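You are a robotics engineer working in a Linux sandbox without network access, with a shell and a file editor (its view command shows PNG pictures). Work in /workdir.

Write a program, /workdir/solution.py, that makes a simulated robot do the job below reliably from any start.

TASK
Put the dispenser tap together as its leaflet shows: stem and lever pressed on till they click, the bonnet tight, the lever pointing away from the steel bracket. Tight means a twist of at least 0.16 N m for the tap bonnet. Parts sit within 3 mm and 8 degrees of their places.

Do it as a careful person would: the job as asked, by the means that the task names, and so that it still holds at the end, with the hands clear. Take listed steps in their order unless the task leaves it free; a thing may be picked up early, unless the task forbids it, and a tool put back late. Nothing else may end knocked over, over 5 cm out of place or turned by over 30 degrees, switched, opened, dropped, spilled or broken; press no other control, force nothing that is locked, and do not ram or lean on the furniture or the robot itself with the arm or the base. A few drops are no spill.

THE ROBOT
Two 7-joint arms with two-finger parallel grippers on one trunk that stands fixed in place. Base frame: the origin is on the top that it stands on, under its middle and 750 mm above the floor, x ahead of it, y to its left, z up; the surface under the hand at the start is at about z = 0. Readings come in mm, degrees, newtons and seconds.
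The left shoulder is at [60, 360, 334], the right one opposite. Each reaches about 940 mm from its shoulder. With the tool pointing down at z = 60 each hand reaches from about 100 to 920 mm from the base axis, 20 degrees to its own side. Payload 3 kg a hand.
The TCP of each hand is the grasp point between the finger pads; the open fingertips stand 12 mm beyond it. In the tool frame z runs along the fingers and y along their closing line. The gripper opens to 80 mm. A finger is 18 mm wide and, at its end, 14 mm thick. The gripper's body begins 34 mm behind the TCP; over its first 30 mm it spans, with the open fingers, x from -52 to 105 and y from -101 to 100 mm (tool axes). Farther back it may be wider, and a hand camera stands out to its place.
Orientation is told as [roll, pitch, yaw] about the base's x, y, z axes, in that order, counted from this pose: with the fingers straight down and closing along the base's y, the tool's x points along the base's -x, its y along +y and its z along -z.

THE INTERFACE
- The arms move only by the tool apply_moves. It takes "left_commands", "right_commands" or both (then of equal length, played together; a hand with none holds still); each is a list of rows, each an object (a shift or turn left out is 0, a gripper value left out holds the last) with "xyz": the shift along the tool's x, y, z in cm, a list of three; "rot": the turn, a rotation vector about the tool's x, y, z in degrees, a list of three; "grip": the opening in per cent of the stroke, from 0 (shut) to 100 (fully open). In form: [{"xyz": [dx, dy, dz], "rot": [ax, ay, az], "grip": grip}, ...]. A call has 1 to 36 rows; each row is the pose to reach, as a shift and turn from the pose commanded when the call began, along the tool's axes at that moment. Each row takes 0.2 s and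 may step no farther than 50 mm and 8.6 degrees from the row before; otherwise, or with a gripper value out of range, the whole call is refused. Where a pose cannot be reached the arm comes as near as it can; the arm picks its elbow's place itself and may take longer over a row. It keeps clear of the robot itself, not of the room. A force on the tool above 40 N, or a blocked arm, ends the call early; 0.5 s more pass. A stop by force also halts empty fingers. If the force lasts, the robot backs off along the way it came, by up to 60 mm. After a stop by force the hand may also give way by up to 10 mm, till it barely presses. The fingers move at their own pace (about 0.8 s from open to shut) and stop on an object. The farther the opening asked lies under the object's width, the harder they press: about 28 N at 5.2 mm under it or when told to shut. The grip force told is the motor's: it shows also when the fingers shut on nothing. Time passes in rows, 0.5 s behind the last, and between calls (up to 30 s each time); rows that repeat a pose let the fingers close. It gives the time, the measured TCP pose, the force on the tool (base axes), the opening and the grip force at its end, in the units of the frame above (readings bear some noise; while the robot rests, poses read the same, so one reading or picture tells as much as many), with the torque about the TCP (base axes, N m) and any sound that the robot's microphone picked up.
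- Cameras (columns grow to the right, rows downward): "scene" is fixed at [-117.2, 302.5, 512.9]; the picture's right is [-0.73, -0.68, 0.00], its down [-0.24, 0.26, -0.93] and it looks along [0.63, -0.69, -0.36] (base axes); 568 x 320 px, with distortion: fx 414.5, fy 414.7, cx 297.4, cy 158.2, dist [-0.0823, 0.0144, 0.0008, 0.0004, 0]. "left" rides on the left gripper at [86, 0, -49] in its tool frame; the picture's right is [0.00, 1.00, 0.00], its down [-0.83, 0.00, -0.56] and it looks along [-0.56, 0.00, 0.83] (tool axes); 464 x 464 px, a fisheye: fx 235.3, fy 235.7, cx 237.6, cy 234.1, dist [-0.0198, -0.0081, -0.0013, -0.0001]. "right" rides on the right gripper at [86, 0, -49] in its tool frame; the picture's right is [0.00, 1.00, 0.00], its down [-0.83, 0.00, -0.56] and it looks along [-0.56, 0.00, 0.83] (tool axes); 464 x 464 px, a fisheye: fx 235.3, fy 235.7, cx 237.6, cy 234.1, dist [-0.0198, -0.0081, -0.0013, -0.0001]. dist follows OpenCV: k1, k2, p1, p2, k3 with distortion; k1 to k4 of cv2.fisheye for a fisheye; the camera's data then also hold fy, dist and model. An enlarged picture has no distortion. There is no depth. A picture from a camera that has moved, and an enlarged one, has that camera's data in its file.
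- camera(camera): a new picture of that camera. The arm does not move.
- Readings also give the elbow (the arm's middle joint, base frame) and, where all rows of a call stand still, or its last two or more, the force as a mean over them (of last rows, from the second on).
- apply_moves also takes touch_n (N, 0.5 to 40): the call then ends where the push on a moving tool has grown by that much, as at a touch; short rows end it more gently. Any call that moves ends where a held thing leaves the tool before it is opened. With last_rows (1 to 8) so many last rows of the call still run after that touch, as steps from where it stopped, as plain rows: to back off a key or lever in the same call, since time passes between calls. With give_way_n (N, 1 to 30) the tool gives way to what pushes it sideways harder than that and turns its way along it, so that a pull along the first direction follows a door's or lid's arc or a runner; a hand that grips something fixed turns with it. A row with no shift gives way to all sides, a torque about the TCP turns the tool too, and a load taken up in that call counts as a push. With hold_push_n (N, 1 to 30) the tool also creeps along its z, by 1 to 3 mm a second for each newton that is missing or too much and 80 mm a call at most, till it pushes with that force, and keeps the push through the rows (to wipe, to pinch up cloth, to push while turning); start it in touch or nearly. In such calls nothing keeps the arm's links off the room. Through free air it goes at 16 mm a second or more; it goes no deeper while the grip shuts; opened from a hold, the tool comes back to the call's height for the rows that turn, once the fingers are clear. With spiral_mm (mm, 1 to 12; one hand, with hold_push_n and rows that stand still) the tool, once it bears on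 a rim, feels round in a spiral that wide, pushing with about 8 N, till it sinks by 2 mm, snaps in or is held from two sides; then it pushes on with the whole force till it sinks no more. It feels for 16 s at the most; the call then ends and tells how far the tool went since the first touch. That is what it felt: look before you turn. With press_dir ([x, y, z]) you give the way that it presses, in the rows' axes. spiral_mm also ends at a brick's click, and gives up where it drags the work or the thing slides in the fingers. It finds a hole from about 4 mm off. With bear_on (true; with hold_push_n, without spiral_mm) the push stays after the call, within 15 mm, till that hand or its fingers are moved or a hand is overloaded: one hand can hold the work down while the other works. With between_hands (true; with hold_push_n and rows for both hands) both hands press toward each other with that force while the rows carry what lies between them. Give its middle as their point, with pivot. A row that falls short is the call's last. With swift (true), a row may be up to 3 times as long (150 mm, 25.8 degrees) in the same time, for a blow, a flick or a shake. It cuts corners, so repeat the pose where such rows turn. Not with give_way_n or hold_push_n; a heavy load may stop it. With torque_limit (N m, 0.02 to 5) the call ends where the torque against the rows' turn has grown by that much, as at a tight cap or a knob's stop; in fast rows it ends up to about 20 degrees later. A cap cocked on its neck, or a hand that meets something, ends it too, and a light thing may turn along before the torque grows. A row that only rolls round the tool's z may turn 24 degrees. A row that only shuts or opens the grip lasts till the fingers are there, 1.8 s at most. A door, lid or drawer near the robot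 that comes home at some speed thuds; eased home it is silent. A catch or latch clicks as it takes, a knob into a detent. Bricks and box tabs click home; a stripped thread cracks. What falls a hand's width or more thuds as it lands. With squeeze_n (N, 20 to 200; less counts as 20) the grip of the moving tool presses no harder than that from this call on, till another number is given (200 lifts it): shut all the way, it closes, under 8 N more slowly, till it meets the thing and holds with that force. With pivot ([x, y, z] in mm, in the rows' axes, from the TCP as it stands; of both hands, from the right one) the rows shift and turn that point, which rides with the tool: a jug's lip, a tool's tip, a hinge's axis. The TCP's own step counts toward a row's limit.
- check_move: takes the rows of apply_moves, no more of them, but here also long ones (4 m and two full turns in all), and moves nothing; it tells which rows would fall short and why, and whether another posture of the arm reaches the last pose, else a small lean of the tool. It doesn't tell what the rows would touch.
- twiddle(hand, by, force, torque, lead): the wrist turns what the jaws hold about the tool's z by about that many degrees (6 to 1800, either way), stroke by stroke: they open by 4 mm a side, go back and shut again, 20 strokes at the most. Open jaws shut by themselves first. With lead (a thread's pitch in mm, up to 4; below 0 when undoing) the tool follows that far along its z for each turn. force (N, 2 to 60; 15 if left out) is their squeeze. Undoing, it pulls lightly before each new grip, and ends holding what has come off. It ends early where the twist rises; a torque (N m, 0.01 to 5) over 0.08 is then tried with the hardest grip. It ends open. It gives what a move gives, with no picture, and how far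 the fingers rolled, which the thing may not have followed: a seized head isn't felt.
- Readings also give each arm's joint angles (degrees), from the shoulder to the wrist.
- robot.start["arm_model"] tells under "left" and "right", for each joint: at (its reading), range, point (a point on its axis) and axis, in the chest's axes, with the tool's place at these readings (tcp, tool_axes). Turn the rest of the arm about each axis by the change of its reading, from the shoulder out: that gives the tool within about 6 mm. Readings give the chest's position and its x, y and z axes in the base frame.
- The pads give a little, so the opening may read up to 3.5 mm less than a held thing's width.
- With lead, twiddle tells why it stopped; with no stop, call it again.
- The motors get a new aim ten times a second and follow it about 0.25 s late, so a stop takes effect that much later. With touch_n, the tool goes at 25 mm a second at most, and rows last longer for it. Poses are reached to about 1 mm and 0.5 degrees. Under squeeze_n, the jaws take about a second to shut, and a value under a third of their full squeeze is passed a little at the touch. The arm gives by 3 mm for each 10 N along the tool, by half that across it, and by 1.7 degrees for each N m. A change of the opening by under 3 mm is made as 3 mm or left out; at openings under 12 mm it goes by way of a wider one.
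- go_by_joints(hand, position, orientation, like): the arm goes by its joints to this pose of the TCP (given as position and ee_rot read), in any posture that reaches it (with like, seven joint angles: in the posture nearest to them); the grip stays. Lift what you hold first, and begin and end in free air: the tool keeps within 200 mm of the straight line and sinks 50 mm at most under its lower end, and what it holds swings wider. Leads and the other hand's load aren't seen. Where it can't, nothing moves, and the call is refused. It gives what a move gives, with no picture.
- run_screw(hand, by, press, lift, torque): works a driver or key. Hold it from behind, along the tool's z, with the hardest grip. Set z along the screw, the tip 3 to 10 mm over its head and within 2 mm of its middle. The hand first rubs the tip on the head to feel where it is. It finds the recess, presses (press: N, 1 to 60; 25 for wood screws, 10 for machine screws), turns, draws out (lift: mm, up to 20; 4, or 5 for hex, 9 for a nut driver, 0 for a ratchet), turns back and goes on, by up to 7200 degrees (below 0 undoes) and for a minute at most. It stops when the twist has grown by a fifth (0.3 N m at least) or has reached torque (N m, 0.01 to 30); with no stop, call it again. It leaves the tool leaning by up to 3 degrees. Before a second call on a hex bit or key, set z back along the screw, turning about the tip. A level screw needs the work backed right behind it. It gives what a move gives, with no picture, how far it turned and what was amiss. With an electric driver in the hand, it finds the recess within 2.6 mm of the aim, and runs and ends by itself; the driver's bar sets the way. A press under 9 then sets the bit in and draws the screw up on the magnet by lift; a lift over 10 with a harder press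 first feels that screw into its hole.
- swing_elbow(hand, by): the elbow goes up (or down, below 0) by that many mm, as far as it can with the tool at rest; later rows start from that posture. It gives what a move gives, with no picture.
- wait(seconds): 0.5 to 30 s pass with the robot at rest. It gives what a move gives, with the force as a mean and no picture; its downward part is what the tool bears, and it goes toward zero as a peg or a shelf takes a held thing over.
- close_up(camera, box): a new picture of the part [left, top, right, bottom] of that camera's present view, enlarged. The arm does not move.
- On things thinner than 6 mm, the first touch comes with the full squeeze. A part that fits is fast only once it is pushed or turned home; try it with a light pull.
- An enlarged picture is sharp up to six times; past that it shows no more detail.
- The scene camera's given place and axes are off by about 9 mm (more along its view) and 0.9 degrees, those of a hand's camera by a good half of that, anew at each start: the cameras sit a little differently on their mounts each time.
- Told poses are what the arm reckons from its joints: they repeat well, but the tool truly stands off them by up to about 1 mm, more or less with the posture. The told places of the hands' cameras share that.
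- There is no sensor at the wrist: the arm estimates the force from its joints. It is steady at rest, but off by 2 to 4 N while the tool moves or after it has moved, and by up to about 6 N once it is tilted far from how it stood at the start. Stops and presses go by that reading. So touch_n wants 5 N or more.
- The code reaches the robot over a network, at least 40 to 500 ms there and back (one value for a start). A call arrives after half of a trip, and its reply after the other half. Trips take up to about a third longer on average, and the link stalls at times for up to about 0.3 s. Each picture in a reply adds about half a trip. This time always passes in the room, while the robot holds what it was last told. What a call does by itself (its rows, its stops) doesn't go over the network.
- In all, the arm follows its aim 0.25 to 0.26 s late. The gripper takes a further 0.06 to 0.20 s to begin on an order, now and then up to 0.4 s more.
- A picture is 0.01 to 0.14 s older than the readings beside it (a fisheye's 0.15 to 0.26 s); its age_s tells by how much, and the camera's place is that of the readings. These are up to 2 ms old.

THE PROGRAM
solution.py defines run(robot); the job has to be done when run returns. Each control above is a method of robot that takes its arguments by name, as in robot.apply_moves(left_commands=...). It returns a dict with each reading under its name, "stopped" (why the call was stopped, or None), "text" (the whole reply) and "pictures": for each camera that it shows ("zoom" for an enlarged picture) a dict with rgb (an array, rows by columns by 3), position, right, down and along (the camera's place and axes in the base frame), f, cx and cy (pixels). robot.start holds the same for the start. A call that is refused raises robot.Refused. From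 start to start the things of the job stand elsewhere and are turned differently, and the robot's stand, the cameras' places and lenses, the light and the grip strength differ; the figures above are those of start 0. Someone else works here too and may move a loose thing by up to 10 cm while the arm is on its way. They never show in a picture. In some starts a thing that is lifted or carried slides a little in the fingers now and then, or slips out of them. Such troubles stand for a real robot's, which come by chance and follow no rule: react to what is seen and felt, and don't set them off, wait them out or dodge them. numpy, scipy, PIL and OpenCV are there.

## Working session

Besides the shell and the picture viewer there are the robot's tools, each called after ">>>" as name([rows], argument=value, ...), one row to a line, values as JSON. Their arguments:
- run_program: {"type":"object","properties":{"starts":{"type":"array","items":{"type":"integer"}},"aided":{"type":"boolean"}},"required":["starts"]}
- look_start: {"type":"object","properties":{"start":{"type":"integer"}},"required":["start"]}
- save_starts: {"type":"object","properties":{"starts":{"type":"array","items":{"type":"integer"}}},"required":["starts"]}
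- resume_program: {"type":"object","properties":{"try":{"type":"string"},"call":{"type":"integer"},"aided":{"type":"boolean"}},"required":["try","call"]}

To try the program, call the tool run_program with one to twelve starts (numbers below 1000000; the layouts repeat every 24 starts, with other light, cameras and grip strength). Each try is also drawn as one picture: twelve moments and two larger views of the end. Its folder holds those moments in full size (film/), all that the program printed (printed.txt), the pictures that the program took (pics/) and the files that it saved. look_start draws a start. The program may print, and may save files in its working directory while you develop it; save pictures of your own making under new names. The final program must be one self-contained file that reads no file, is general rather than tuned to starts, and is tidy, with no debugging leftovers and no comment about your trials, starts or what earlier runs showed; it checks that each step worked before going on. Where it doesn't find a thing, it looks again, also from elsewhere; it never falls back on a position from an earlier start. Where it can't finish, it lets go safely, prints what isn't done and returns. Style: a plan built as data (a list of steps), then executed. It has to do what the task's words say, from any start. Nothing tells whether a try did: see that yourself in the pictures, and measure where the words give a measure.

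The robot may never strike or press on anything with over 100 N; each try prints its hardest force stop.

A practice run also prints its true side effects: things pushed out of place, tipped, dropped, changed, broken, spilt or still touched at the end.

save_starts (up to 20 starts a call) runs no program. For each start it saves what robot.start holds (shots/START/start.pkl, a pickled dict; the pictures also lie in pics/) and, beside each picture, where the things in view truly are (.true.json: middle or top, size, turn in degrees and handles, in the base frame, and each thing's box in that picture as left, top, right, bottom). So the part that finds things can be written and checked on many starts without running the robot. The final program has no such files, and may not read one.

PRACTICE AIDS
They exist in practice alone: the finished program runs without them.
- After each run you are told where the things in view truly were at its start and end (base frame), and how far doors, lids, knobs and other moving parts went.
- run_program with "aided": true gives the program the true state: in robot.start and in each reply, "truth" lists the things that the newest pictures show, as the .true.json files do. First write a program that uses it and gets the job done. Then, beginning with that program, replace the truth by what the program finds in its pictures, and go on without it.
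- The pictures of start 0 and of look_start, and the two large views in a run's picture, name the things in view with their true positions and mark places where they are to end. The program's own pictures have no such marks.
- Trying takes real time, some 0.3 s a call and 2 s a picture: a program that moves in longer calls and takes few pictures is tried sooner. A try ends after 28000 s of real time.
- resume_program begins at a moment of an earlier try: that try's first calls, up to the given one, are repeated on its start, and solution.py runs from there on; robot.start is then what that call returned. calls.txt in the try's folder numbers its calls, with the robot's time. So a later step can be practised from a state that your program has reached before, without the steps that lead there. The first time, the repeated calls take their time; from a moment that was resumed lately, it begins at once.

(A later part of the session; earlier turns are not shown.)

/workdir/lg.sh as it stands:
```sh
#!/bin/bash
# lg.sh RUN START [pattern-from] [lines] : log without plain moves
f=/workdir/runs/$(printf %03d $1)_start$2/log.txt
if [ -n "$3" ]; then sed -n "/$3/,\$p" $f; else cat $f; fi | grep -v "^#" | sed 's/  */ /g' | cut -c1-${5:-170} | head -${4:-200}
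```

```bash
cd /workdir && cat src/l_job.py src/e_collision.py src/g_arm.py src/h_eye.py dbg.py
```

```text
# ---------------------------------------------------------------- the job

PLAN = (
    ("move the left hand out of the way", Worker.park_left_hand),
    ("find the tap and its parts", Worker.first_survey),
    ("put the seal cup into the body", Worker.put_in, CUP),
    ("put the stem into the seal cup", Worker.put_in, STEM),
    ("press the stem till it clicks", Worker.press_home, STEM),
    ("put the spring over the stem", Worker.put_in, SPRING),
    ("put the bonnet on the body", Worker.put_in, BONNET),
    ("screw the bonnet tight", Worker.screw_down, BONNET),
    ("put the lever on the stem, pointing away from the bracket", Worker.put_in, LEVER),
    ("press the lever till it clicks", Worker.press_home, LEVER),
)
LAST_STEP = ("take the hand away", Worker.withdraw)
ATTEMPTS = 10


def carry_out(worker, aim, action, *things):
    """Tries a step till it works or the attempts are spent; tells which."""
    for _ in range(ATTEMPTS):
        try:
            action(worker, *things)
            return True
        except (Failed, worker.robot.Refused) as trouble:
            print(f"While trying to {aim}: {trouble}")
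    return False


def run(robot):
    worker = Worker(robot)
    left = list(itertools.dropwhile(lambda step: carry_out(worker, *step), PLAN))
    if not carry_out(worker, *LAST_STEP):
        left.append(LAST_STEP)
    print("Not done: " + "; ".join(step[0] for step in left) if left else "The tap is assembled.")


# ---------------------------------------------------------------- keeping clear

def prism(outline, ys):
    """A solid from an outline in x and z, drawn out along y."""
    return np.array([(x, y, z) for x, z in outline for y in ys], float)


FINGER = (prism([(s * x, z) for s in (-1, 1) for x, z in ((8.8, -6), (8.8, 9.5), (6.5, 12))], (0, 15)),
          np.vstack([box((-9, 9), (8, 15), [4]), box((-10.5, 10.5), (12, 27), (-24, -34))]))
PALM = (box((-20, 20), (-103, 103), (-34, -100)), box((-31, 31), (-50, 50), (-75, -113)),
        box((-52, -20), (-18, 18), (-46, -84)),
        prism([(70, -50), (103, -49), (116, -72), (100, -90), (70, -80)], (-18, 18)),
        prism([(20, -85), (30, -105), (100, -90), (70, -65)], (-10, 10)),
        lathe((46, -110), (46, -165), sides=12), box((-30, 30), (-92, 80), (-113, -160)))
TRUNK = box((-250, 70), (-35, 35), (0, 1200))
PALM_MARGIN, LINK_MARGIN, SLIT = 3, 15, 0.4

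# Balls that cover the arm's links: link, centre in the link's frame, radius.
BALLS = np.array([(2, 0, 0, -170, 62), (2, 0, 0, -90, 62), (3, 0, -52, 0, 62), (3, 0, 52, 0, 62),
                  (4, 0, 0, -320, 62), (4, 0, 0, -245, 60), (4, 0, 55, -180, 45), (4, 0, 80, -120, 38),
                  (4, 0, 85, -60, 40), (4, 0, 78, 0, 54), (5, 0, 0, 0, 56), (5, -44, 0, 0, 54),
                  (5, -88, 0, -55, 48), (5, -88, 0, 0, 50), (5, -88, 0, 45, 48)], float)
# Rods that the hand and wrist must miss: link, two ends in the link's frame, radius, balls they may touch.
RODS = [(0, (0, 0, -334), (0, 0, -60), 75, 5), (1, (0, -70, 0), (0, 70, 0), 60, 6), (1, (0, 0, 0), (0, 0, 250), 62, 7),
        (4, (0, 0, -330), (0, 0, -230), 58, len(BALLS)), (4, (0, 50, -200), (0, 88, -40), 32, len(BALLS))]


class Solid:
    """An obstacle, to be missed by the margin."""

    def __init__(self, clouds, frame=np.eye(4), margin=0.0):
        self.shape, self.margin = Shape(*[carry(frame, c) for c in clouds]), margin
        self.low, self.high = self.shape.points.min(0), self.shape.points.max(0)


class Hand:
    """Points on the hand in the tool's frame, as close together as asked, and the room that each needs."""

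    def __init__(self, finger_spacing, palm_spacing):
        finger, palm = skin(finger_spacing, *FINGER), skin(palm_spacing, *PALM)
        self.shut = np.vstack([finger, finger * (1, -1, 1), palm])
        self.spread = np.outer(np.repeat([0.5, -0.5, 0], [len(finger), len(finger), len(palm)]), Y)
        self.room = np.repeat([0.0, PALM_MARGIN], [2 * len(finger), len(palm)])

    def gaps(self, solids, tools, openings, enough):
        """For each tool pose, the room that the hand keeps from the solids at that opening."""
        points = self.shut + np.reshape(openings, (-1, 1, 1)) * self.spread
        return gap(solids, carry_each(np.array(tools), points), self.room, enough)


HAND_CORNERS, COARSE_HAND, FINE_HAND = Hand(500, 500), Hand(8, 20), Hand(3.5, 10)


def hand_shape(opening):
    """What of the hand can come between its camera and a thing."""
    return Shape(PALM[0], *[(cloud + Y * opening / 2) * (1, side, 1) for cloud in FINGER for side in (1, -1)])


def gap(solids, points, room=0.0, enough=40.0):
    """For each row of points, how much more than their room they keep from the solids, up to enough."""
    room = np.broadcast_to(room, points.shape[:-1])
    least = np.full(room.shape, float(enough))
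    low, high = points - room[..., None], points + room[..., None]
    lowest, highest = low.min((0, 1)), high.max((0, 1))
    for solid in solids:
        under, over = solid.low - enough - solid.margin, solid.high + enough + solid.margin
        if (highest > under).all() and (lowest < over).all():
            near = ((high > under) & (low < over)).all(2)
            least[near] = np.minimum(least[near], solid.shape.distance(points[near]) - room[near] - solid.margin)
    return least.min(1)


def links_gap(solids, path):
    """For each posture, the room that the arm's links keep from the solids and from each other."""
    frames = link_frames(path)
    holders = frames[:, BALLS[:, 0].astype(int)]
    balls = (holders[..., :3, :3] @ BALLS[:, 1:4, None])[..., 0] + holders[..., :3, 3]
    least = gap(solids, balls, BALLS[:, 4] + LINK_MARGIN)
    points = np.concatenate([balls, carry_each(frames[:, 6], np.vstack(PALM))], axis=1)
    radii = np.r_[BALLS[:, 4], np.zeros(points.shape[1] - len(BALLS))] + LINK_MARGIN
    for link, start, end, radius, first in RODS:
        a, b = carry_each(frames[:, link], np.array([start, end], float)).transpose(1, 0, 2)[:, :, None]
        t = np.clip(((points[:, first:] - a) * (b - a)).sum(-1) / ((b - a) ** 2).sum(-1), 0, 1)
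        apart = np.linalg.norm(points[:, first:] - a - t[..., None] * (b - a), axis=-1)
        least = np.minimum(least, (apart - radii[first:]).min(1) - radius)
    return least


# ---------------------------------------------------------------- moving the arm

DOWN = np.diag([-1.0, 1, -1])


def tool_axes(roll, pitch, yaw):
    return Rotation.from_euler("xyz", [roll, pitch, yaw], degrees=True).as_matrix() @ DOWN


class Arm:
    """The right arm: its latest readings, the pose that it was last told and its moves."""

    def __init__(self, robot):
        self.robot, self.clicks = robot, 0
        self.note(robot.start)

    def note(self, reply, aim=None):
        self.tool = pose(reply["right_position"], tool_axes(*reply["right_ee_rot"]))
        self.joints = np.array(reply["right_joint angles"])
        self.force, self.torque = np.array(reply["right_wrist_force"]), np.array(reply["right_torque"])
        self.opening, self.squeeze = reply["right_opening"], reply["right_grip_force"]
        self.stopped = reply["stopped"]
        self.clicks += any("snap" in line or "click" in line for line in reply["text"].splitlines() if "heard" in line)
        short = "out of reach" in reply["text"]
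        self.aim = self.tool if aim is None or self.stopped or short else aim
        if short:
            raise Failed("the arm cannot get there")

    def play(self, tools, opening=None, **options):
        steps = [inverse(self.aim) @ tool for tool in tools]
        grip = {} if opening is None else {"grip": float(np.clip(opening / 0.8, 0, 100))}
        rows = [{"xyz": (s[:3, 3] / 10).tolist(), "rot": turn_of(s[:3, :3]).tolist(), **grip} for s in steps]
        self.note(self.robot.apply_moves(right_commands=rows, **options), tools[-1])

    def open(self, opening):
        self.play([self.aim] * 2, opening)

    def move(self, goal, step=8.0, turn_step=5.0, **options):
        """Goes straight to the pose, step mm to a row."""
        step = max(step, np.linalg.norm(goal[:3, 3] - self.aim[:3, 3]) / 32)
        self.play(between(self.aim, goal, step, turn_step) + [goal], **options)

    def approach(self, goal, shares=(0.5, 0.8, 1)):
        """Goes gently to the pose in legs, each making up for the lag of the last; False if it meets something."""
        start = self.tool
        for share in shares:
            tool = nudged(start, share * difference(start, goal))
            for _ in range(2):
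                self.move(nudged(tool, np.clip(difference(self.tool, self.aim), -1.5, 1.5)), 3, touch_n=7)
                if not self.stopped:
                    break
            else:
                return False
        return True

    def sink(self, depth, limit, step):
        """Goes down in short steps, yielding sideways, till it is that deep, pushes with that force or hears a click.

        Gives the push at the end.
        """
        free, floor, clicks = self.force, self.tool[2, 3] - depth, self.clicks
        for _ in range(int((depth + limit / 3) / step) + 2):
            push, left = self.force - free, self.tool[2, 3] - floor
            if push[2] > limit or left < 0.3 or self.clicks > clicks:
                break
            aside = push * (1, 1, 0)
            self.move(shifted(self.aim, 0.1 * unit(aside) * max(np.linalg.norm(aside) - 2.5, 0) - Z * min(step, left + 0.3)))
            if self.stopped:
                break
        return self.force[2] - free[2]

    def relax(self):
        self.move(self.tool)

    def take_posture(self, joints, halvings=3):
        """Goes by the joints, in shorter legs where the robot finds no way."""
        tool = tool_at(joints)
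        orientation = Rotation.from_matrix(tool[:3, :3] @ DOWN).as_euler("xyz", degrees=True)
        try:
            self.note(self.robot.go_by_joints(hand="right", position=tool[:3, 3].tolist(),
                                              orientation=orientation.tolist(), like=joints.tolist()), tool)
        except self.robot.Refused:
            if not halvings:
                raise
            for leg in ((self.joints + joints) / 2, joints):
                self.take_posture(leg, halvings - 1)
        if self.stopped:
            raise Failed("the arm was stopped on its way")
        if abs(link_frames(self.joints) - link_frames(joints))[:, :3, 3].max() > 90:
            raise Failed("the arm took another posture than it should")


# ---------------------------------------------------------------- the hand's camera

class Pads:
    """The edges of the finger pads that the camera sees, as a model in the tool's frame."""

    LINES = np.array([((6.73, 2.04, 11.05), (7.2, 8.54, 10.84)), ((-8.82, 1.01, -5.55), (-8.71, 7.01, -5.75)),
                      ((8.89, 9.48, -5), (8.77, 9.49, 8)), ((7.51, 8.05, -6.11), (-7.5, 8.08, -6.11)),
                      ((-8.71, 0.06, -5.5), (-8.6, 0, -1.01))])

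    def seen(self, view, frame):
        runs = (self.LINES[:, 1] - self.LINES[:, 0]).repeat(10, axis=0)
        points = np.linspace(self.LINES[:, 0], self.LINES[:, 1], 10, axis=1).reshape(-1, 3) + Y * view.opening / 2
        points, runs = (np.vstack([a, a * (1, -1, 1)]) for a in (points, runs))
        shown = view.frames(carry(frame, points))
        return points[shown], unit(runs[shown]), np.linalg.norm(runs[shown], axis=1) / 9


def aimed(place, target, yaw):
    """The tool's pose that has the camera at the place, looking at the target, its picture's foot toward yaw."""
    along = unit(np.subtract(target, place))
    right = unit(np.cross(heading(yaw), along))
    return pose(place, np.c_[right, np.cross(along, right), along]) @ inverse(MOUNT)


class Eye:
    """Takes pictures with the right hand's camera and keeps the estimate of how it is mounted."""

    def __init__(self, robot, arm):
        self.robot, self.arm, self.mount = robot, arm, MOUNT
        self.lens = View(robot.start["pictures"]["right"], np.eye(4), 80, np.eye(4))

    def view(self, picture):
        axes = np.c_[picture["right"], picture["down"], picture["along"]] @ MOUNT[:3, :3].T
        tool = pose(self.arm.tool[:3, 3], Rotation.from_matrix(axes).as_matrix())
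        return View(picture, tool, self.arm.opening, self.mount)

    def wide(self):
        return self.view(self.robot.camera(camera="right")["pictures"]["right"])

    def patch(self, middle, half):
        """An enlarged picture of a square of sight lines, given by their slopes to the camera's axis."""
        corners = box(middle[0] + half * np.array([-1, 1]), middle[1] + half * np.array([-1, 1]), [1])
        u, v = self.lens.project(corners).T.reshape(2, 2, 2)
        last = len(self.lens.rgb) - 1
        left, top = np.clip([u[0].max(), v[:, 0].max()], 0, last - 24)
        right, bottom = np.clip([u[1].min(), v[:, 1].min()], [left + 24, top + 24], last)
        reply = self.robot.close_up(camera="right", box=[int(round(a)) for a in (left, top, right, bottom)])
        return self.view(reply["pictures"]["zoom"])

    def close(self, points, border):
        """An enlarged picture of the points, with a border of so many mm."""
        points = carry(inverse(self.arm.tool @ self.mount), points)
        depth = np.maximum(points[:, 2:], 20)
        slopes = np.clip(points[:, :2] / depth, -1.3, 1.3)
        low, high = (slopes - border / depth).min(0), (slopes + border / depth).max(0)
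        return self.patch((low + high) / 2, max((high - low).max() / 2, 0.17))

    def place_by_pads(self, views):
        """Finds where the camera sits from pictures of the fingers; gives the share of their edges that fits."""
        local = [View(view.picture, np.eye(4), view.opening, MOUNT) for view in views]
        sight = unit(-MOUNT[:3, 3])
        sideways = grid(9, 0.9) @ np.array([Y, np.cross(sight, Y), sight])
        found = search(Pads(), local, [pose(sight * d) for d in range(-21, 22, 2)], sideways, 0.9, 4)
        frame, support = max((fit(Pads(), local, f, springs(20, 20, 20, 0.01, 0.01, 0.01), [2, 1.2, 0.8, 0.5, 0.4])
                              for f in found), key=lambda result: result[1])
        self.mount = inverse(frame) @ MOUNT
        return support


# ================================================================ development overlay
import pickle, time, traceback
np.set_printoptions(suppress=True,linewidth=200,precision=1)
LOG=open('log.txt','w')
def log(*a): print(*a,file=LOG); LOG.flush()
NCALL=[0]; CROPS=[]; WK=[]
_print=print
def print(*a,file=None): _print(*a,file=LOG) if file or a[0].startswith('While') else _print(*a)
def overlay(view,pairs,label,extra=None):
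    im=view.rgb.astype(np.float32); im=(255*np.clip(im/np.percentile(im,99.5),0,1)**0.7).astype(np.uint8)
    for (model,frame),col in zip(pairs,((0,255,0),(255,0,255),(255,255,0))):
        for u in view.project(carry(frame,model.seen(view,frame)[0])):
            cv2.circle(im,(int(round(u[0]*16)),int(round(u[1]*16))),10,col,-1,cv2.LINE_AA,4)
    n=len(CROPS); CROPS.append(n)
    cv2.putText(im,'%d %s'%(n,label),(4,18),0,0.6,(0,0,0),4); cv2.putText(im,'%d %s'%(n,label),(4,18),0,0.6,(255,255,0),1)
    cv2.imwrite('o%03d.jpg'%n,im[...,::-1])
    w=WK[0].world
    pickle.dump(dict(pic={k:v for k,v in view.picture.items()},tool=view.tool,op=view.opening,camera=view.camera,frames=[f for m,f in pairs],label=label,extra=extra,
        tap=w.tap,board=w.board,fixed=[(s.shape.clouds,s.margin) for s in w.fixed],seated={p.name:h for p,h in w.seated.items()},places={p.name:f for p,f in w.places.items()},truth=dict(WK[0].robot.truth)),open('o%03d.pkl'%n,'wb'))
    return n
class Spy:
    def __init__(s,r): s.r=r; s.start=r.start if 'right' in r.start.get('pictures',{}) else {**r.wait(seconds=0.5),'pictures':r.camera(camera='right')['pictures']}; s.Refused=r.Refused; s.truth={}
    def __getattr__(s,name):
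        f=getattr(s.r,name)
        def g(**k):
            try: r=f(**k)
            except s.Refused as e: log('REFUSED',name,str(e)[:300],k.get('like') and np.array(k['like'])); raise
            NCALL[0]+=1
            for t in r.get('truth',[]) or []: s.truth[t['name']]=t
            if name not in('camera','close_up','check_move'):
                o=' '.join('%s=%s'%(a[:3],b) for a,b in k.items() if a not in('right_commands','left_commands','hand','position','orientation','like'))
                x=[l for l in r['text'].split('\n') if l and not l.strip().startswith(('left','right_','chest','clock','truth','right joints allow','stopped','stops so far'))]
                q=np.array(r['right_joint angles']); dev=' dev %.0f'%abs(q-k['like']).max() if k.get('like') else ''
                log('#%d t%.0f'%(NCALL[0],r['clock']),name[:2],len(k.get('right_commands',[])) or '',o,np.array(r['right_position']),str(q.round().astype(int).tolist()).replace(' ','') if name[0]=='g' or r['stopped'] else '','F',np.array(r['right_wrist_force']),r['right_torque'][2],'op',r['right_opening'],round(r['right_grip_force']),dev,('STOP '+r['stopped'].replace('(right hand)','')[:70]) if r['stopped'] else '',' / '.join(x)[:300])
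            return r
        return g
def pz(part,f): return '%s mid %s tilt %.1f az %.0f yaw %.1f'%(part.name,carry(f,part.middle),angle(f[:3,2],Z),yaw_of(f[:3,2]),yaw_of(f[:3,0]))
_TN={'seal cup':'seal cup','stem':'valve stem','spring':'tap spring','bonnet':'tap bonnet','lever':'blue tap lever'}
def tru(part):
    t=WK[0].robot.truth.get(_TN[part.name]); return 'TRUE %s tilt %s'%(t['centre'],t.get('tilt')) if t else ''
_fh=fit_held
def fit_held(part,view,guess,grip,lifted):
    f,s=_fh(part,view,guess,grip,lifted); n=overlay(view,[(part.shape,f)],'held %.2f'%s,(part.name,guess,grip.point,grip.tool,grip.width,lifted))
    a,b=inverse(view.tool)@guess,inverse(view.tool)@f
    log('  o%d held'%n,pz(part,f),'sup %.2f'%s,'point',carry(b,grip.point),'moved',carry(b,grip.point)-carry(a,grip.point),difference(a,b)[3:],tru(part)); return f,s
_ol=or_leaning
def or_leaning(part,views,frame,support):
    f,s=_ol(part,views,frame,support)
    if len(views)==1: log('  o%d look'%overlay(views[0],[(part.shape,f)],'look %.2f'%s,(part.name,)),pz(part,f),'sup %.2f'%s,tru(part))
    return f,s
_fi=fit_in_tap
def fit_in_tap(part,views,tap):
    f=_fi(part,views,tap)
    log('  o%d INTAP'%overlay(views[-1],[] if f is None else [(part.shape,f)],'in',(part.name,)),part.name,*(['None'] if f is None else [(f-tap)[:3,3]+Z*tap[2,3],'tilt %.1f yaw %.1f'%(angle(f[:3,2],Z),yaw_of(f[:3,0])),'sup %.2f'%fit(part.shape,views,f,springs(*[.01]*6),[0.5])[1]]),tru(part)); return f
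_ti=Worker.tap_in
def _tap_in(self,view):
    t=self.world.tap; f=_ti(self,view); log('  tap',f[:3,3],'by',difference(t,f)[:3],'sight',unit(self.world.tap[:3,3]+70*Z-view.eye)); return f
Worker.tap_in=_tap_in
_rd=World.read
def _read(self,st):
    _rd(self,st); log('SURVEY tap',self.tap[:3,3],'board',None if self.board is None else self.board[:3,3],*['\n    '+pz(p,f)+' '+tru(p) for p,f in self.places.items()])
World.read=_read
def pitch_of(g): return round(float(np.degrees(np.arctan2(g.tool[2,0],-g.tool[2,2]))))
_bp=Planner.best_pick
def _best(self,frame):
    t=time.time(); r=_bp(self,frame)
    if r[1] is None: log('PICK NONE',pz(self.part,frame))
    else:
        same,grip,reach=r[1]
        log('PICK',self.part.name,'cost %.0f'%r[0],'point',grip.point,'w',grip.width,'rough'*grip.rough,'pitch',pitch_of(grip),'lean %.0f'%angle(reach.goal[:3,2],-Z),'goal',reach.goal[:3,3],'open %.1f'%reach.opening,'q',reach.joints.round(),'%.0fs'%(time.time()-t))
    return r
Planner.best_pick=_best
def _wrap(name,after=None):
    f=getattr(Worker,name)
    def g(self,*a):
        r=f(self,*a); after(self,r); return r
    def h(self,*a):
        log(name.upper(),'call',NCALL[0]); return f(self,*a)
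    setattr(Worker,name,g if after else h)
for _n in ('lay_down','feel_in','press','let_go'): _wrap(_n)
_wrap('twist',lambda w,r: log('TWIST %.2f'%r))
_sk=Arm.sink
def _sink(self,*a):
    r=_sk(self,*a); w=WK[0]; log('SUNK push %.1f'%r,'' if w.part is None else 'held at %s'%w.held()[:3,3]); return r
Arm.sink=_sink
def _save(w):
    W=w.world
    pickle.dump(dict(mount=w.eye.mount,tap=W.tap,board=W.board,fixed=[(s.shape.clouds,s.margin) for s in W.fixed],places={p.name:f for p,f in W.places.items()},seated={p.name:h for p,h in W.seated.items()},clicked=[p.name for p in w.clicked]),open('state%d.pkl'%NCALL[0],'wb'))
def _load(w,path):
    d=pickle.load(open(path,'rb')); W=w.world; N={p.name:p for p in PARTS}
    w.eye.mount,W.tap,W.board=d['mount'],d['tap'],d['board']; W.fixed=[Solid(c,margin=m) for c,m in d['fixed']]
    W.places={N[k]:f for k,f in d['places'].items()}; W.seated={N[k]:h for k,h in d['seated'].items()}; w.clicked={N[k] for k in d['clicked']}
_co=carry_out
RESUME=None
def carry_out(worker,aim,action,*things):
    if not WK:
        WK.append(worker)
        if RESUME: _load(worker,RESUME[0])
    if RESUME and aim in [s[0] for s in PLAN[:RESUME[1]]]: return True
    log('STEP',aim,'call',NCALL[0],'cpu %.0f'%time.process_time()); _save(worker)
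    def act(w,*t):
        try: return action(w,*t)
        except Failed as e: raise
    return _co(worker,aim,act,*things)
_run=run
def run(robot):
    try: _run(Spy(robot)); log('END call',NCALL[0],'cpu %.0f'%time.process_time())
    except Exception: log('CRASH',traceback.format_exc()); raise
```

```bash
cd /workdir && ./lg.sh 28 62 "STEP put the lever" 120 150; ls runs/028_start62 | head -20
```

```text
STEP put the lever on the stem, pointing away from the bracket call 328 cpu 37
PICK lever cost 39 point [14.9 -0.7 14.2] w 48.47165730133995 rough pitch 22 lean 32 goal [ 448.2 -465.2 16.9] open 69.2 q [-114. -43. 124. 145. 145. 
 o26 look lever mid [ 447.9 -470. 5.9] tilt 22.0 az 75 yaw 75.2 sup 0.93 TRUE [448.0, -470.0, 6.0] tilt 22
 o27 look lever mid [ 447.8 -469.7 5.9] tilt 22.0 az 75 yaw 75.3 sup 0.92 TRUE [448.0, -470.0, 6.0] tilt 22
While trying to put the lever on the stem, pointing away from the bracket: the lever is not in the fingers
SURVEY tap [ 338.2 -214.9 0.2] board [ 370.4 -385.3 -0.1] 
 lever mid [ 470.4 -486.8 5.9] tilt 22.0 az 134 yaw 133.6 TRUE [471.0, -484.0, 6.0] tilt 22
PICK lever cost 53 point [24.5 -0.9 18.4] w 22.92697034393437 rough pitch 6 lean 28 goal [ 472.8 -455.6 18.7] open 80.0 q [ 63. 36. -55. 147. 138. 14.
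 o28 look lever mid [ 471.1 -484. 6. ] tilt 22.0 az 133 yaw 133.1 sup 0.85 TRUE [471.0, -484.0, 6.0] tilt 22
 o29 look lever mid [ 470.9 -484.2 6. ] tilt 21.9 az 134 yaw 133.5 sup 0.84 TRUE [471.0, -484.0, 6.0] tilt 22
While trying to put the lever on the stem, pointing away from the bracket: the lever is not in the fingers
SURVEY tap [ 338.2 -214.9 0.2] board [ 370.4 -385.4 -0.1] 
 lever mid [ 492.5 -468. 5.9] tilt 22.0 az 133 yaw 133.3 TRUE [493.0, -465.0, 6.0] tilt 22
PICK lever cost 48 point [24. -1.1 18.6] w 26.12953143062991 rough pitch 17 lean 37 goal [ 483.3 -453.1 17.1] open 46.7 q [ 80. 61. -64. 148. 143. 30.
 o30 look lever mid [ 493.3 -464.8 5.9] tilt 22.0 az 133 yaw 132.5 sup 0.88 TRUE [493.0, -465.0, 6.0] tilt 22
 o31 look lever mid [ 493. -464.9 6. ] tilt 21.9 az 133 yaw 133.1 sup 0.87 TRUE [493.0, -465.0, 6.0] tilt 22
 o32 held lever mid [ 497. -458.5 5.7] tilt 21.9 az 149 yaw 148.4 sup 0.29 point [-0.2 0.1 6.8] moved [-0. 0.1 0.2] [ 8.9 0.5 -12.4] TRUE [494.0, -461
LAY_DOWN call 434
 o33 held lever mid [ 219.9 -127.4 50.8] tilt 21.3 az -41 yaw -38.9 sup 0.26 point [-0.2 -0.8 6.4] moved [-0.1 -0.8 -0.1] [-0. -1. -1.1] TRUE [220.0, 
LET_GO call 445
PICK lever cost 8 point [ 0. 0. 10.] w 17.9 pitch 10 lean 32 goal [ 212. -117.9 17.7] open 27.9 q [-24. 48. 63. 143. 152. -24. -80.] 1s
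 o34 look lever mid [ 211.2 -126.7 5.9] tilt 22.0 az -50 yaw -49.8 sup 0.29 TRUE [220.0, -121.0, 10.0] tilt 90
While trying to put the lever on the stem, pointing away from the bracket: the lever is not where it was
SURVEY tap [ 338.2 -214.9 0.2] board [ 370.2 -385.3 0.7] 
 lever mid [ 220.8 -122.2 11. ] tilt 90.7 az -106 yaw -15.6 TRUE [220.0, -121.0, 10.0] tilt 90
PICK lever cost 36 point [15.5 -1. 8.9] w 51.9675703027752 rough pitch 91 lean 0 goal [ 220.9 -122.2 17. ] open 62.0 q [ 21. 22. 46. 149. 133. -22. -1
 o35 look lever mid [ 220. -121.4 11. ] tilt 90.7 az -106 yaw -16.1 sup 0.87 TRUE [220.0, -121.0, 10.0] tilt 90
 o36 look lever mid [ 219.9 -121.1 11. ] tilt 90.7 az -106 yaw -16.5 sup 0.82 TRUE [220.0, -121.0, 10.0] tilt 90
 o37 held lever mid [ 220.2 -121.1 11. ] tilt 90.0 az -105 yaw -15.2 sup 0.82 point [-0.7 0. 6.7] moved [-0.1 0. -0.1] [-0.2 0.6 -1.2] TRUE [220.0, -1
LAY_DOWN call 504
 o38 held lever mid [ 220.6 -124.4 54.9] tilt 89.7 az -134 yaw -44.2 sup 0.89 point [-0.8 0.1 6.7] moved [-0.1 0.1 0. ] [ 0.2 0.3 -0.4] TRUE [221.0, -
LET_GO call 511
PICK lever cost 35 point [15.4 2.2 9. ] w 51.51599999837799 rough pitch 90 lean 0 goal [ 220.4 -124.4 20.1] open 61.5 q [ 19. 22. 47. 149. 133. -22. -
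 o39 look lever mid [ 220.4 -125.1 10.9] tilt 90.0 az -132 yaw -41.9 sup 0.78 TRUE [221.0, -125.0, 10.0] tilt 90
 o40 look lever mid [ 220.4 -125.4 10.9] tilt 90.0 az -131 yaw -41.4 sup 0.64 TRUE [221.0, -125.0, 10.0] tilt 90
 o41 held lever mid [ 220.3 -125.6 10.5] tilt 89.7 az -134 yaw -43.7 sup 0.60 point [-0.2 0.6 7.2] moved [0.2 0.6 0.4] [ 2.3 -0.2 2.2] TRUE [220.0, -1
LAY_DOWN call 525
 o42 held lever mid [ 220. -124.4 55.8] tilt 89.7 az -73 yaw 17.1 sup 0.87 point [-0.6 0.9 6.4] moved [-0.4 0.4 -0.8] [ 4.4 -0.8 0.2] TRUE [220.0, -12
LET_GO call 533
PICK lever cost 35 point [15.3 -1.2 8.9] w 51.471840874592466 rough pitch 91 lean 1 goal [ 219.7 -124.6 16.7] open 61.5 q [ 24. 22. 43. 148. 136. -22.
 o43 look lever mid [ 221. -125.3 10.9] tilt 90.0 az -72 yaw 18.2 sup 0.72 TRUE [221.0, -124.0, 10.0] tilt 90
 o44 look lever mid [ 221.2 -125.2 10.9] tilt 90.0 az -72 yaw 18.2 sup 0.68 TRUE [221.0, -124.0, 10.0] tilt 90
 o45 held lever mid [ 221. -125.1 10.8] tilt 89.4 az -73 yaw 17.4 sup 0.85 point [0.3 0.3 7.4] moved [-0.1 0.3 0.1] [ 2.8 -0.5 1. ] TRUE [221.0, -124.
LAY_DOWN call 547
 o46 held lever mid [ 220.2 -125. 54.6] tilt 89.5 az -33 yaw 56.9 sup 0.89 point [0.2 0.2 7.5] moved [-0.2 -0. 0. ] [ 0.2 -0.4 0.5] TRUE [220.0, -125.
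LET_GO call 554
PICK lever cost 37 point [15.3 1.7 9. ] w 51.69573309049588 rough pitch -90 lean 0 goal [ 219.5 -124.9 19.6] open 62.1 q [ 31. 19. 32. 147. 149. -20. 
 o47 look lever mid [ 219.3 -123.5 10.9] tilt 89.9 az -36 yaw 53.8 sup 0.74 TRUE [219.0, -124.0, 10.0] tilt 90
 o48 look lever mid [ 219.3 -123.7 10.9] tilt 89.9 az -37 yaw 53.1 sup 0.65 TRUE [219.0, -124.0, 10.0] tilt 90
 o49 held lever mid [ 219.1 -124.1 11.1] tilt 90.8 az -35 yaw 55.2 sup 0.79 point [-0.1 0. 6. ] moved [-0.2 0. -0.2] [-0.1 0.9 -2. ] TRUE [219.0, -125
LAY_DOWN call 572
 o50 held lever mid [ 220.5 -124.9 55.4] tilt 92.4 az 50 yaw 140.3 sup 0.76 point [-0.5 -0.2 6.1] moved [-0.4 -0.2 0.1] [-0.4 1.8 -0.7] TRUE [220.0, -
LET_GO call 580
PICK lever cost 35 point [15.4 -1.3 9. ] w 51.18033350051067 rough pitch -90 lean 0 goal [ 220.6 -124.8 16.6] open 61.2 q [ 23. 21. 44. 149. 135. -21.
 o51 look lever mid [ 219.3 -124.9 10.9] tilt 90.0 az 48 yaw 137.8 sup 0.63 TRUE [220.0, -125.0, 10.0] tilt 90
 o52 look lever mid [ 219.3 -125. 10.9] tilt 90.0 az 48 yaw 138.3 sup 0.60 TRUE [220.0, -125.0, 10.0] tilt 90
 o53 held lever mid [ 219.4 -124.6 11.3] tilt 90.5 az 49 yaw 138.7 sup 0.74 point [-0.4 -0. 6.9] moved [-0.3 -0. -0.4] [-3.9 1.3 -0.2] TRUE [220.0, -1
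LAY_DOWN call 594
 o54 held lever mid [ 430. -109.3 54.7] tilt 90.4 az 127 yaw -143.5 sup 0.71 point [-0.5 -0. 7. ] moved [-0.1 0. 0.1] [-0.4 -0. -0.7] TRUE [430.0, -10
LET_GO call 605
PICK lever cost 34 point [15.4 0.7 9.1] w 51.07544915410955 rough pitch -90 lean 0 goal [ 429.9 -109.4 18.6] open 61.2 q [ 11. 18. 20. 146. -19. 18. -
 o55 look lever mid [ 429.4 -110.2 10.9] tilt 90.0 az 124 yaw -146.0 sup 0.78 TRUE [429.0, -109.0, 10.0] tilt 90
 o56 look lever mid [ 429.3 -109.6 10.9] tilt 90.1 az 123 yaw -146.8 sup 0.69 TRUE [429.0, -109.0, 10.0] tilt 90
 o57 held lever mid [ 429.2 -109.6 10.5] tilt 92.7 az 124 yaw -145.9 sup 0.75 point [-0.4 0.1 6.9] moved [-0.1 0.2 0.3] [-1.8 3. -1.1] TRUE [429.0, -1
LAY_DOWN call 621
 o58 held lever mid [ 430.5 -109.7 54.9] tilt 90.8 az 129 yaw -140.8 sup 0.75 point [-0.4 -0.1 7. ] moved [ 0. -0.3 0.1] [-1.2 -1.6 -1.8] TRUE [430.0,
LET_GO call 628
While trying to put the lever on the stem, pointing away from the bracket: no good grip on the lever came about
PICK lever cost 34 point [15.3 2.2 9. ] w 51.732131095284586 rough pitch -90 lean 0 goal [ 430.2 -109.8 20.1] open 61.9 q [ -7. 21. 35. 145. -35. 22. 
 o59 look lever mid [ 429.8 -110.5 10.9] tilt 90.0 az 127 yaw -143.0 sup 0.75 TRUE [430.0, -110.0, 10.0] tilt 90
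 o60 look lever mid [ 430. -110.7 10.9] tilt 90.0 az 126 yaw -143.5 sup 0.64 TRUE [430.0, -110.0, 10.0] tilt 90
 o61 held lever mid [ 429.8 -109.3 10.9] tilt 91.1 az 129 yaw -140.9 sup 0.78 point [-0.8 -0.1 6. ] moved [-1.5 -0.1 -0.1] [-1.2 1.6 -2.6] TRUE [430.0
LAY_DOWN call 642
 o62 held lever mid [ 430.1 -109.6 55.4] tilt 91.1 az 129 yaw -141.0 sup 0.81 point [-0.8 -0.2 6. ] moved [-0. -0. 0.] [-0.3 0. -0.7] TRUE [430.0, -11
LET_GO call 650
PICK lever cost 34 point [15.3 2. 9. ] w 51.74263931237033 rough pitch -90 lean 0 goal [ 429.9 -110.2 19.9] open 61.9 q [ 0. 19. 29. 146. -28. 20. -56
 o63 look lever mid [ 430. -111.1 10.9] tilt 90.0 az 127 yaw -143.5 sup 0.75 TRUE [430.0, -110.0, 10.0] tilt 90
 o64 look lever mid [ 429.6 -111.3 10.9] tilt 89.9 az 126 yaw -144.1 sup 0.66 TRUE [430.0, -110.0, 10.0] tilt 90
 o65 held lever mid [ 429.6 -111.2 11. ] tilt 90.3 az 128 yaw -142.5 sup 0.74 point [-0.4 -0.3 7.6] moved [-0.1 -0.3 -0.1] [-3.4 1.4 -1.4] TRUE [429.0
LAY_DOWN call 664
 o66 held lever mid [ 429.9 -110.1 54.6] tilt 90.1 az 128 yaw -142.2 sup 0.82 point [-0.6 -0.4 7.7] moved [-0.2 -0.1 0.1] [-0.7 0.2 -1.1] TRUE [430.0,
LET_GO call 673
PICK lever cost 34 point [15.4 1. 8.9] w 51.474612160401264 rough pitch -90 lean 0 goal [ 430.1 -110.1 18.9] open 61.6 q [ 1. 19. 28. 146. -27. 19. -6
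 o67 look lever mid [ 429.9 -110.6 10.9] tilt 90.0 az 126 yaw -144.5 sup 0.78 TRUE [429.0, -110.0, 10.0] tilt 90
 o68 look lever mid [ 429.9 -110.6 10.9] tilt 90.0 az 125 yaw -145.3 sup 0.71 TRUE [429.0, -110.0, 10.0] tilt 90
 o69 held lever mid [ 429.8 -110.3 11. ] tilt 90.7 az 127 yaw -143.1 sup 0.78 point [-0.6 -0. 7.2] moved [-0.2 -0. -0.1] [-2. 1.1 -2.6] TRUE [430.0, -
LAY_DOWN call 687
 o70 held lever mid [ 430.6 -109.4 55.5] tilt 90.6 az 129 yaw -140.7 sup 0.77 point [-0.7 -0.1 7.3] moved [-0.1 -0.1 0. ] [-0.7 0.1 -1.2] TRUE [430.0,
LET_GO call 695
PICK lever cost 34 point [15.3 2.2 9. ] w 51.73322513262701 rough pitch -90 lean 0 goal [ 429.8 -109.4 20.1] open 61.9 q [ 13. 17. 18. 146. -18. 18. -
 o71 look lever mid [ 429.8 -109.7 10.9] tilt 90.0 az 127 yaw -143.2 sup 0.72 TRUE [429.0, -109.0, 10.0] tilt 90
 o72 look lever mid [ 429.7 -109.6 10.9] tilt 89.9 az 126 yaw -143.5 sup 0.61 TRUE [429.0, -109.0, 10.0] tilt 90
 o73 held lever mid [ 429.8 -109. 11.6] tilt 90.2 az 128 yaw -141.7 sup 0.79 point [-0.7 -0.3 6.5] moved [-0.6 -0.3 -0.8] [-3.1 1.4 -1.9] TRUE [429.0,
LAY_DOWN call 710
 o74 held lever mid [ 430.7 -110. 54.7] tilt 90.3 az 128 yaw -142.5 sup 0.81 point [-0.8 -0.3 6.6] moved [-0.1 -0. 0.1] [-0.5 0.4 -1. ] TRUE [430.0, -
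LET_GO call 717
PICK lever cost 34 point [15.4 1.3 9. ] w 51.195777398957645 rough pitch -90 lean 0 goal [ 430.6 -110. 19.2] open 61.3 q [ 18. 17. 14. 146. -13. 18. -
 o75 look lever mid [ 430.7 -110.8 10.9] tilt 90.0 az 125 yaw -145.4 sup 0.71 TRUE [430.0, -110.0, 10.0] tilt 90
 o76 look lever mid [ 430.6 -110.6 10.9] tilt 89.9 az 124 yaw -146.0 sup 0.66 TRUE [430.0, -110.0, 10.0] tilt 90
 o77 held lever mid [ 430. -110.6 11.7] tilt 90.7 az 125 yaw -145.2 sup 0.70 point [-0.3 -0.1 5.7] moved [-0.3 -0.1 -0.9] [-4. 1.5 -1.1] TRUE [430.0, 
LAY_DOWN call 731
 o78 held lever mid [ 430.5 -109.3 55. ] tilt 90.5 az 127 yaw -142.8 sup 0.75 point [-0.4 -0.2 5.8] moved [-0.1 -0.2 0.1] [-1.3 0.4 -1.7] TRUE [430.0,
LET_GO call 738
PICK lever cost 34 point [15.3 0.2 9. ] w 51.74631954885604 rough pitch -90 lean 0 goal [ 431.4 -109.3 18.1] open 61.9 q [ 10. 18. 21. 146. -21. 18. -
 o79 look lever mid [ 430.5 -110.2 10.9] tilt 89.9 az 125 yaw -144.8 sup 0.72 TRUE [430.0, -109.0, 10.0] tilt 90
 o80 look lever mid [ 430.4 -109.9 10.9] tilt 89.9 az 125 yaw -145.2 sup 0.64 TRUE [430.0, -109.0, 10.0] tilt 90
 o81 held lever mid [ 429.9 -109.9 11.1] tilt 90.2 az 127 yaw -143.3 sup 0.75 point [-0.5 -0.1 6.6] moved [-0.2 -0.1 -0.2] [-3.4 1.6 -1.7] TRUE [430.0
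While trying to put the lever on the stem, pointing away from the bracket: the lever is not in the fingers
SURVEY tap [ 338.2 -214.9 0.2] board [ 370.3 -385.1 0.5] 
 lever mid [ 427.9 -116.9 9.9] tilt 89.6 az 146 yaw -124.1 TRUE [428.0, -115.0, 10.0] tilt 90
PICK lever cost 36 point [15.3 4.5 8.4] w 31.034923113891722 rough pitch -86 lean 2 goal [ 425.7 -116.6 21.4] open 49.7 q [-23. 26. 50. 144. -52. 28. 
 o82 look lever mid [ 427.9 -114.8 9.9] tilt 89.8 az 146 yaw -124.2 sup 0.79 TRUE [428.0, -115.0, 10.0] tilt 90
 o83 look lever mid [ 427.8 -115. 10. ] tilt 89.9 az 146 yaw -123.9 sup 0.75 TRUE [428.0, -115.0, 10.0] tilt 90
 o84 held lever mid [ 425.2 -114.4 10.7] tilt 89.4 az 147 yaw -123.4 sup 0.20 point [-1.1 0.4 5.8] moved [-0.5 0.4 -0.8] [ 0.2 -0.7 -0.5] TRUE [432.0,
LAY_DOWN call 795
REFUSED go_by_joints it found no way there; nothing moved [ 59.3 1.8 -32.5 142.6 -131.8 -9.5 -14.2]
REFUSED go_by_joints it found no way there; nothing moved [ 66.8 16.3 -36.7 146.2 -158. -27. -29.6]
 o85 held lever mid [ 220.4 -125.5 55.6] tilt 89.8 az -93 yaw -3.2 sup 0.15 point [-0.9 -0. 6.1] moved [-0.3 0. -0.5] [ 0.2 -0. -0.8] TRUE [213.0, -12
LET_GO call 810
PICK lever cost 38 point [15.3 2.3 8.8] w 51.20707684371642 rough pitch 90 lean 0 goal [ 220.1 -124.6 20.2] open 61.5 q [ 103. 27. -60. 152. -120. -27
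calls.txt
film
film.png
log.txt
o000.jpg
o000.pkl
o001.jpg
o001.pkl
o002.jpg
o002.pkl
o003.jpg
o003.pkl
o004.jpg
o004.pkl
o005.jpg
o005.pkl
o006.jpg
o006.pkl
o007.jpg
o007.pkl
```

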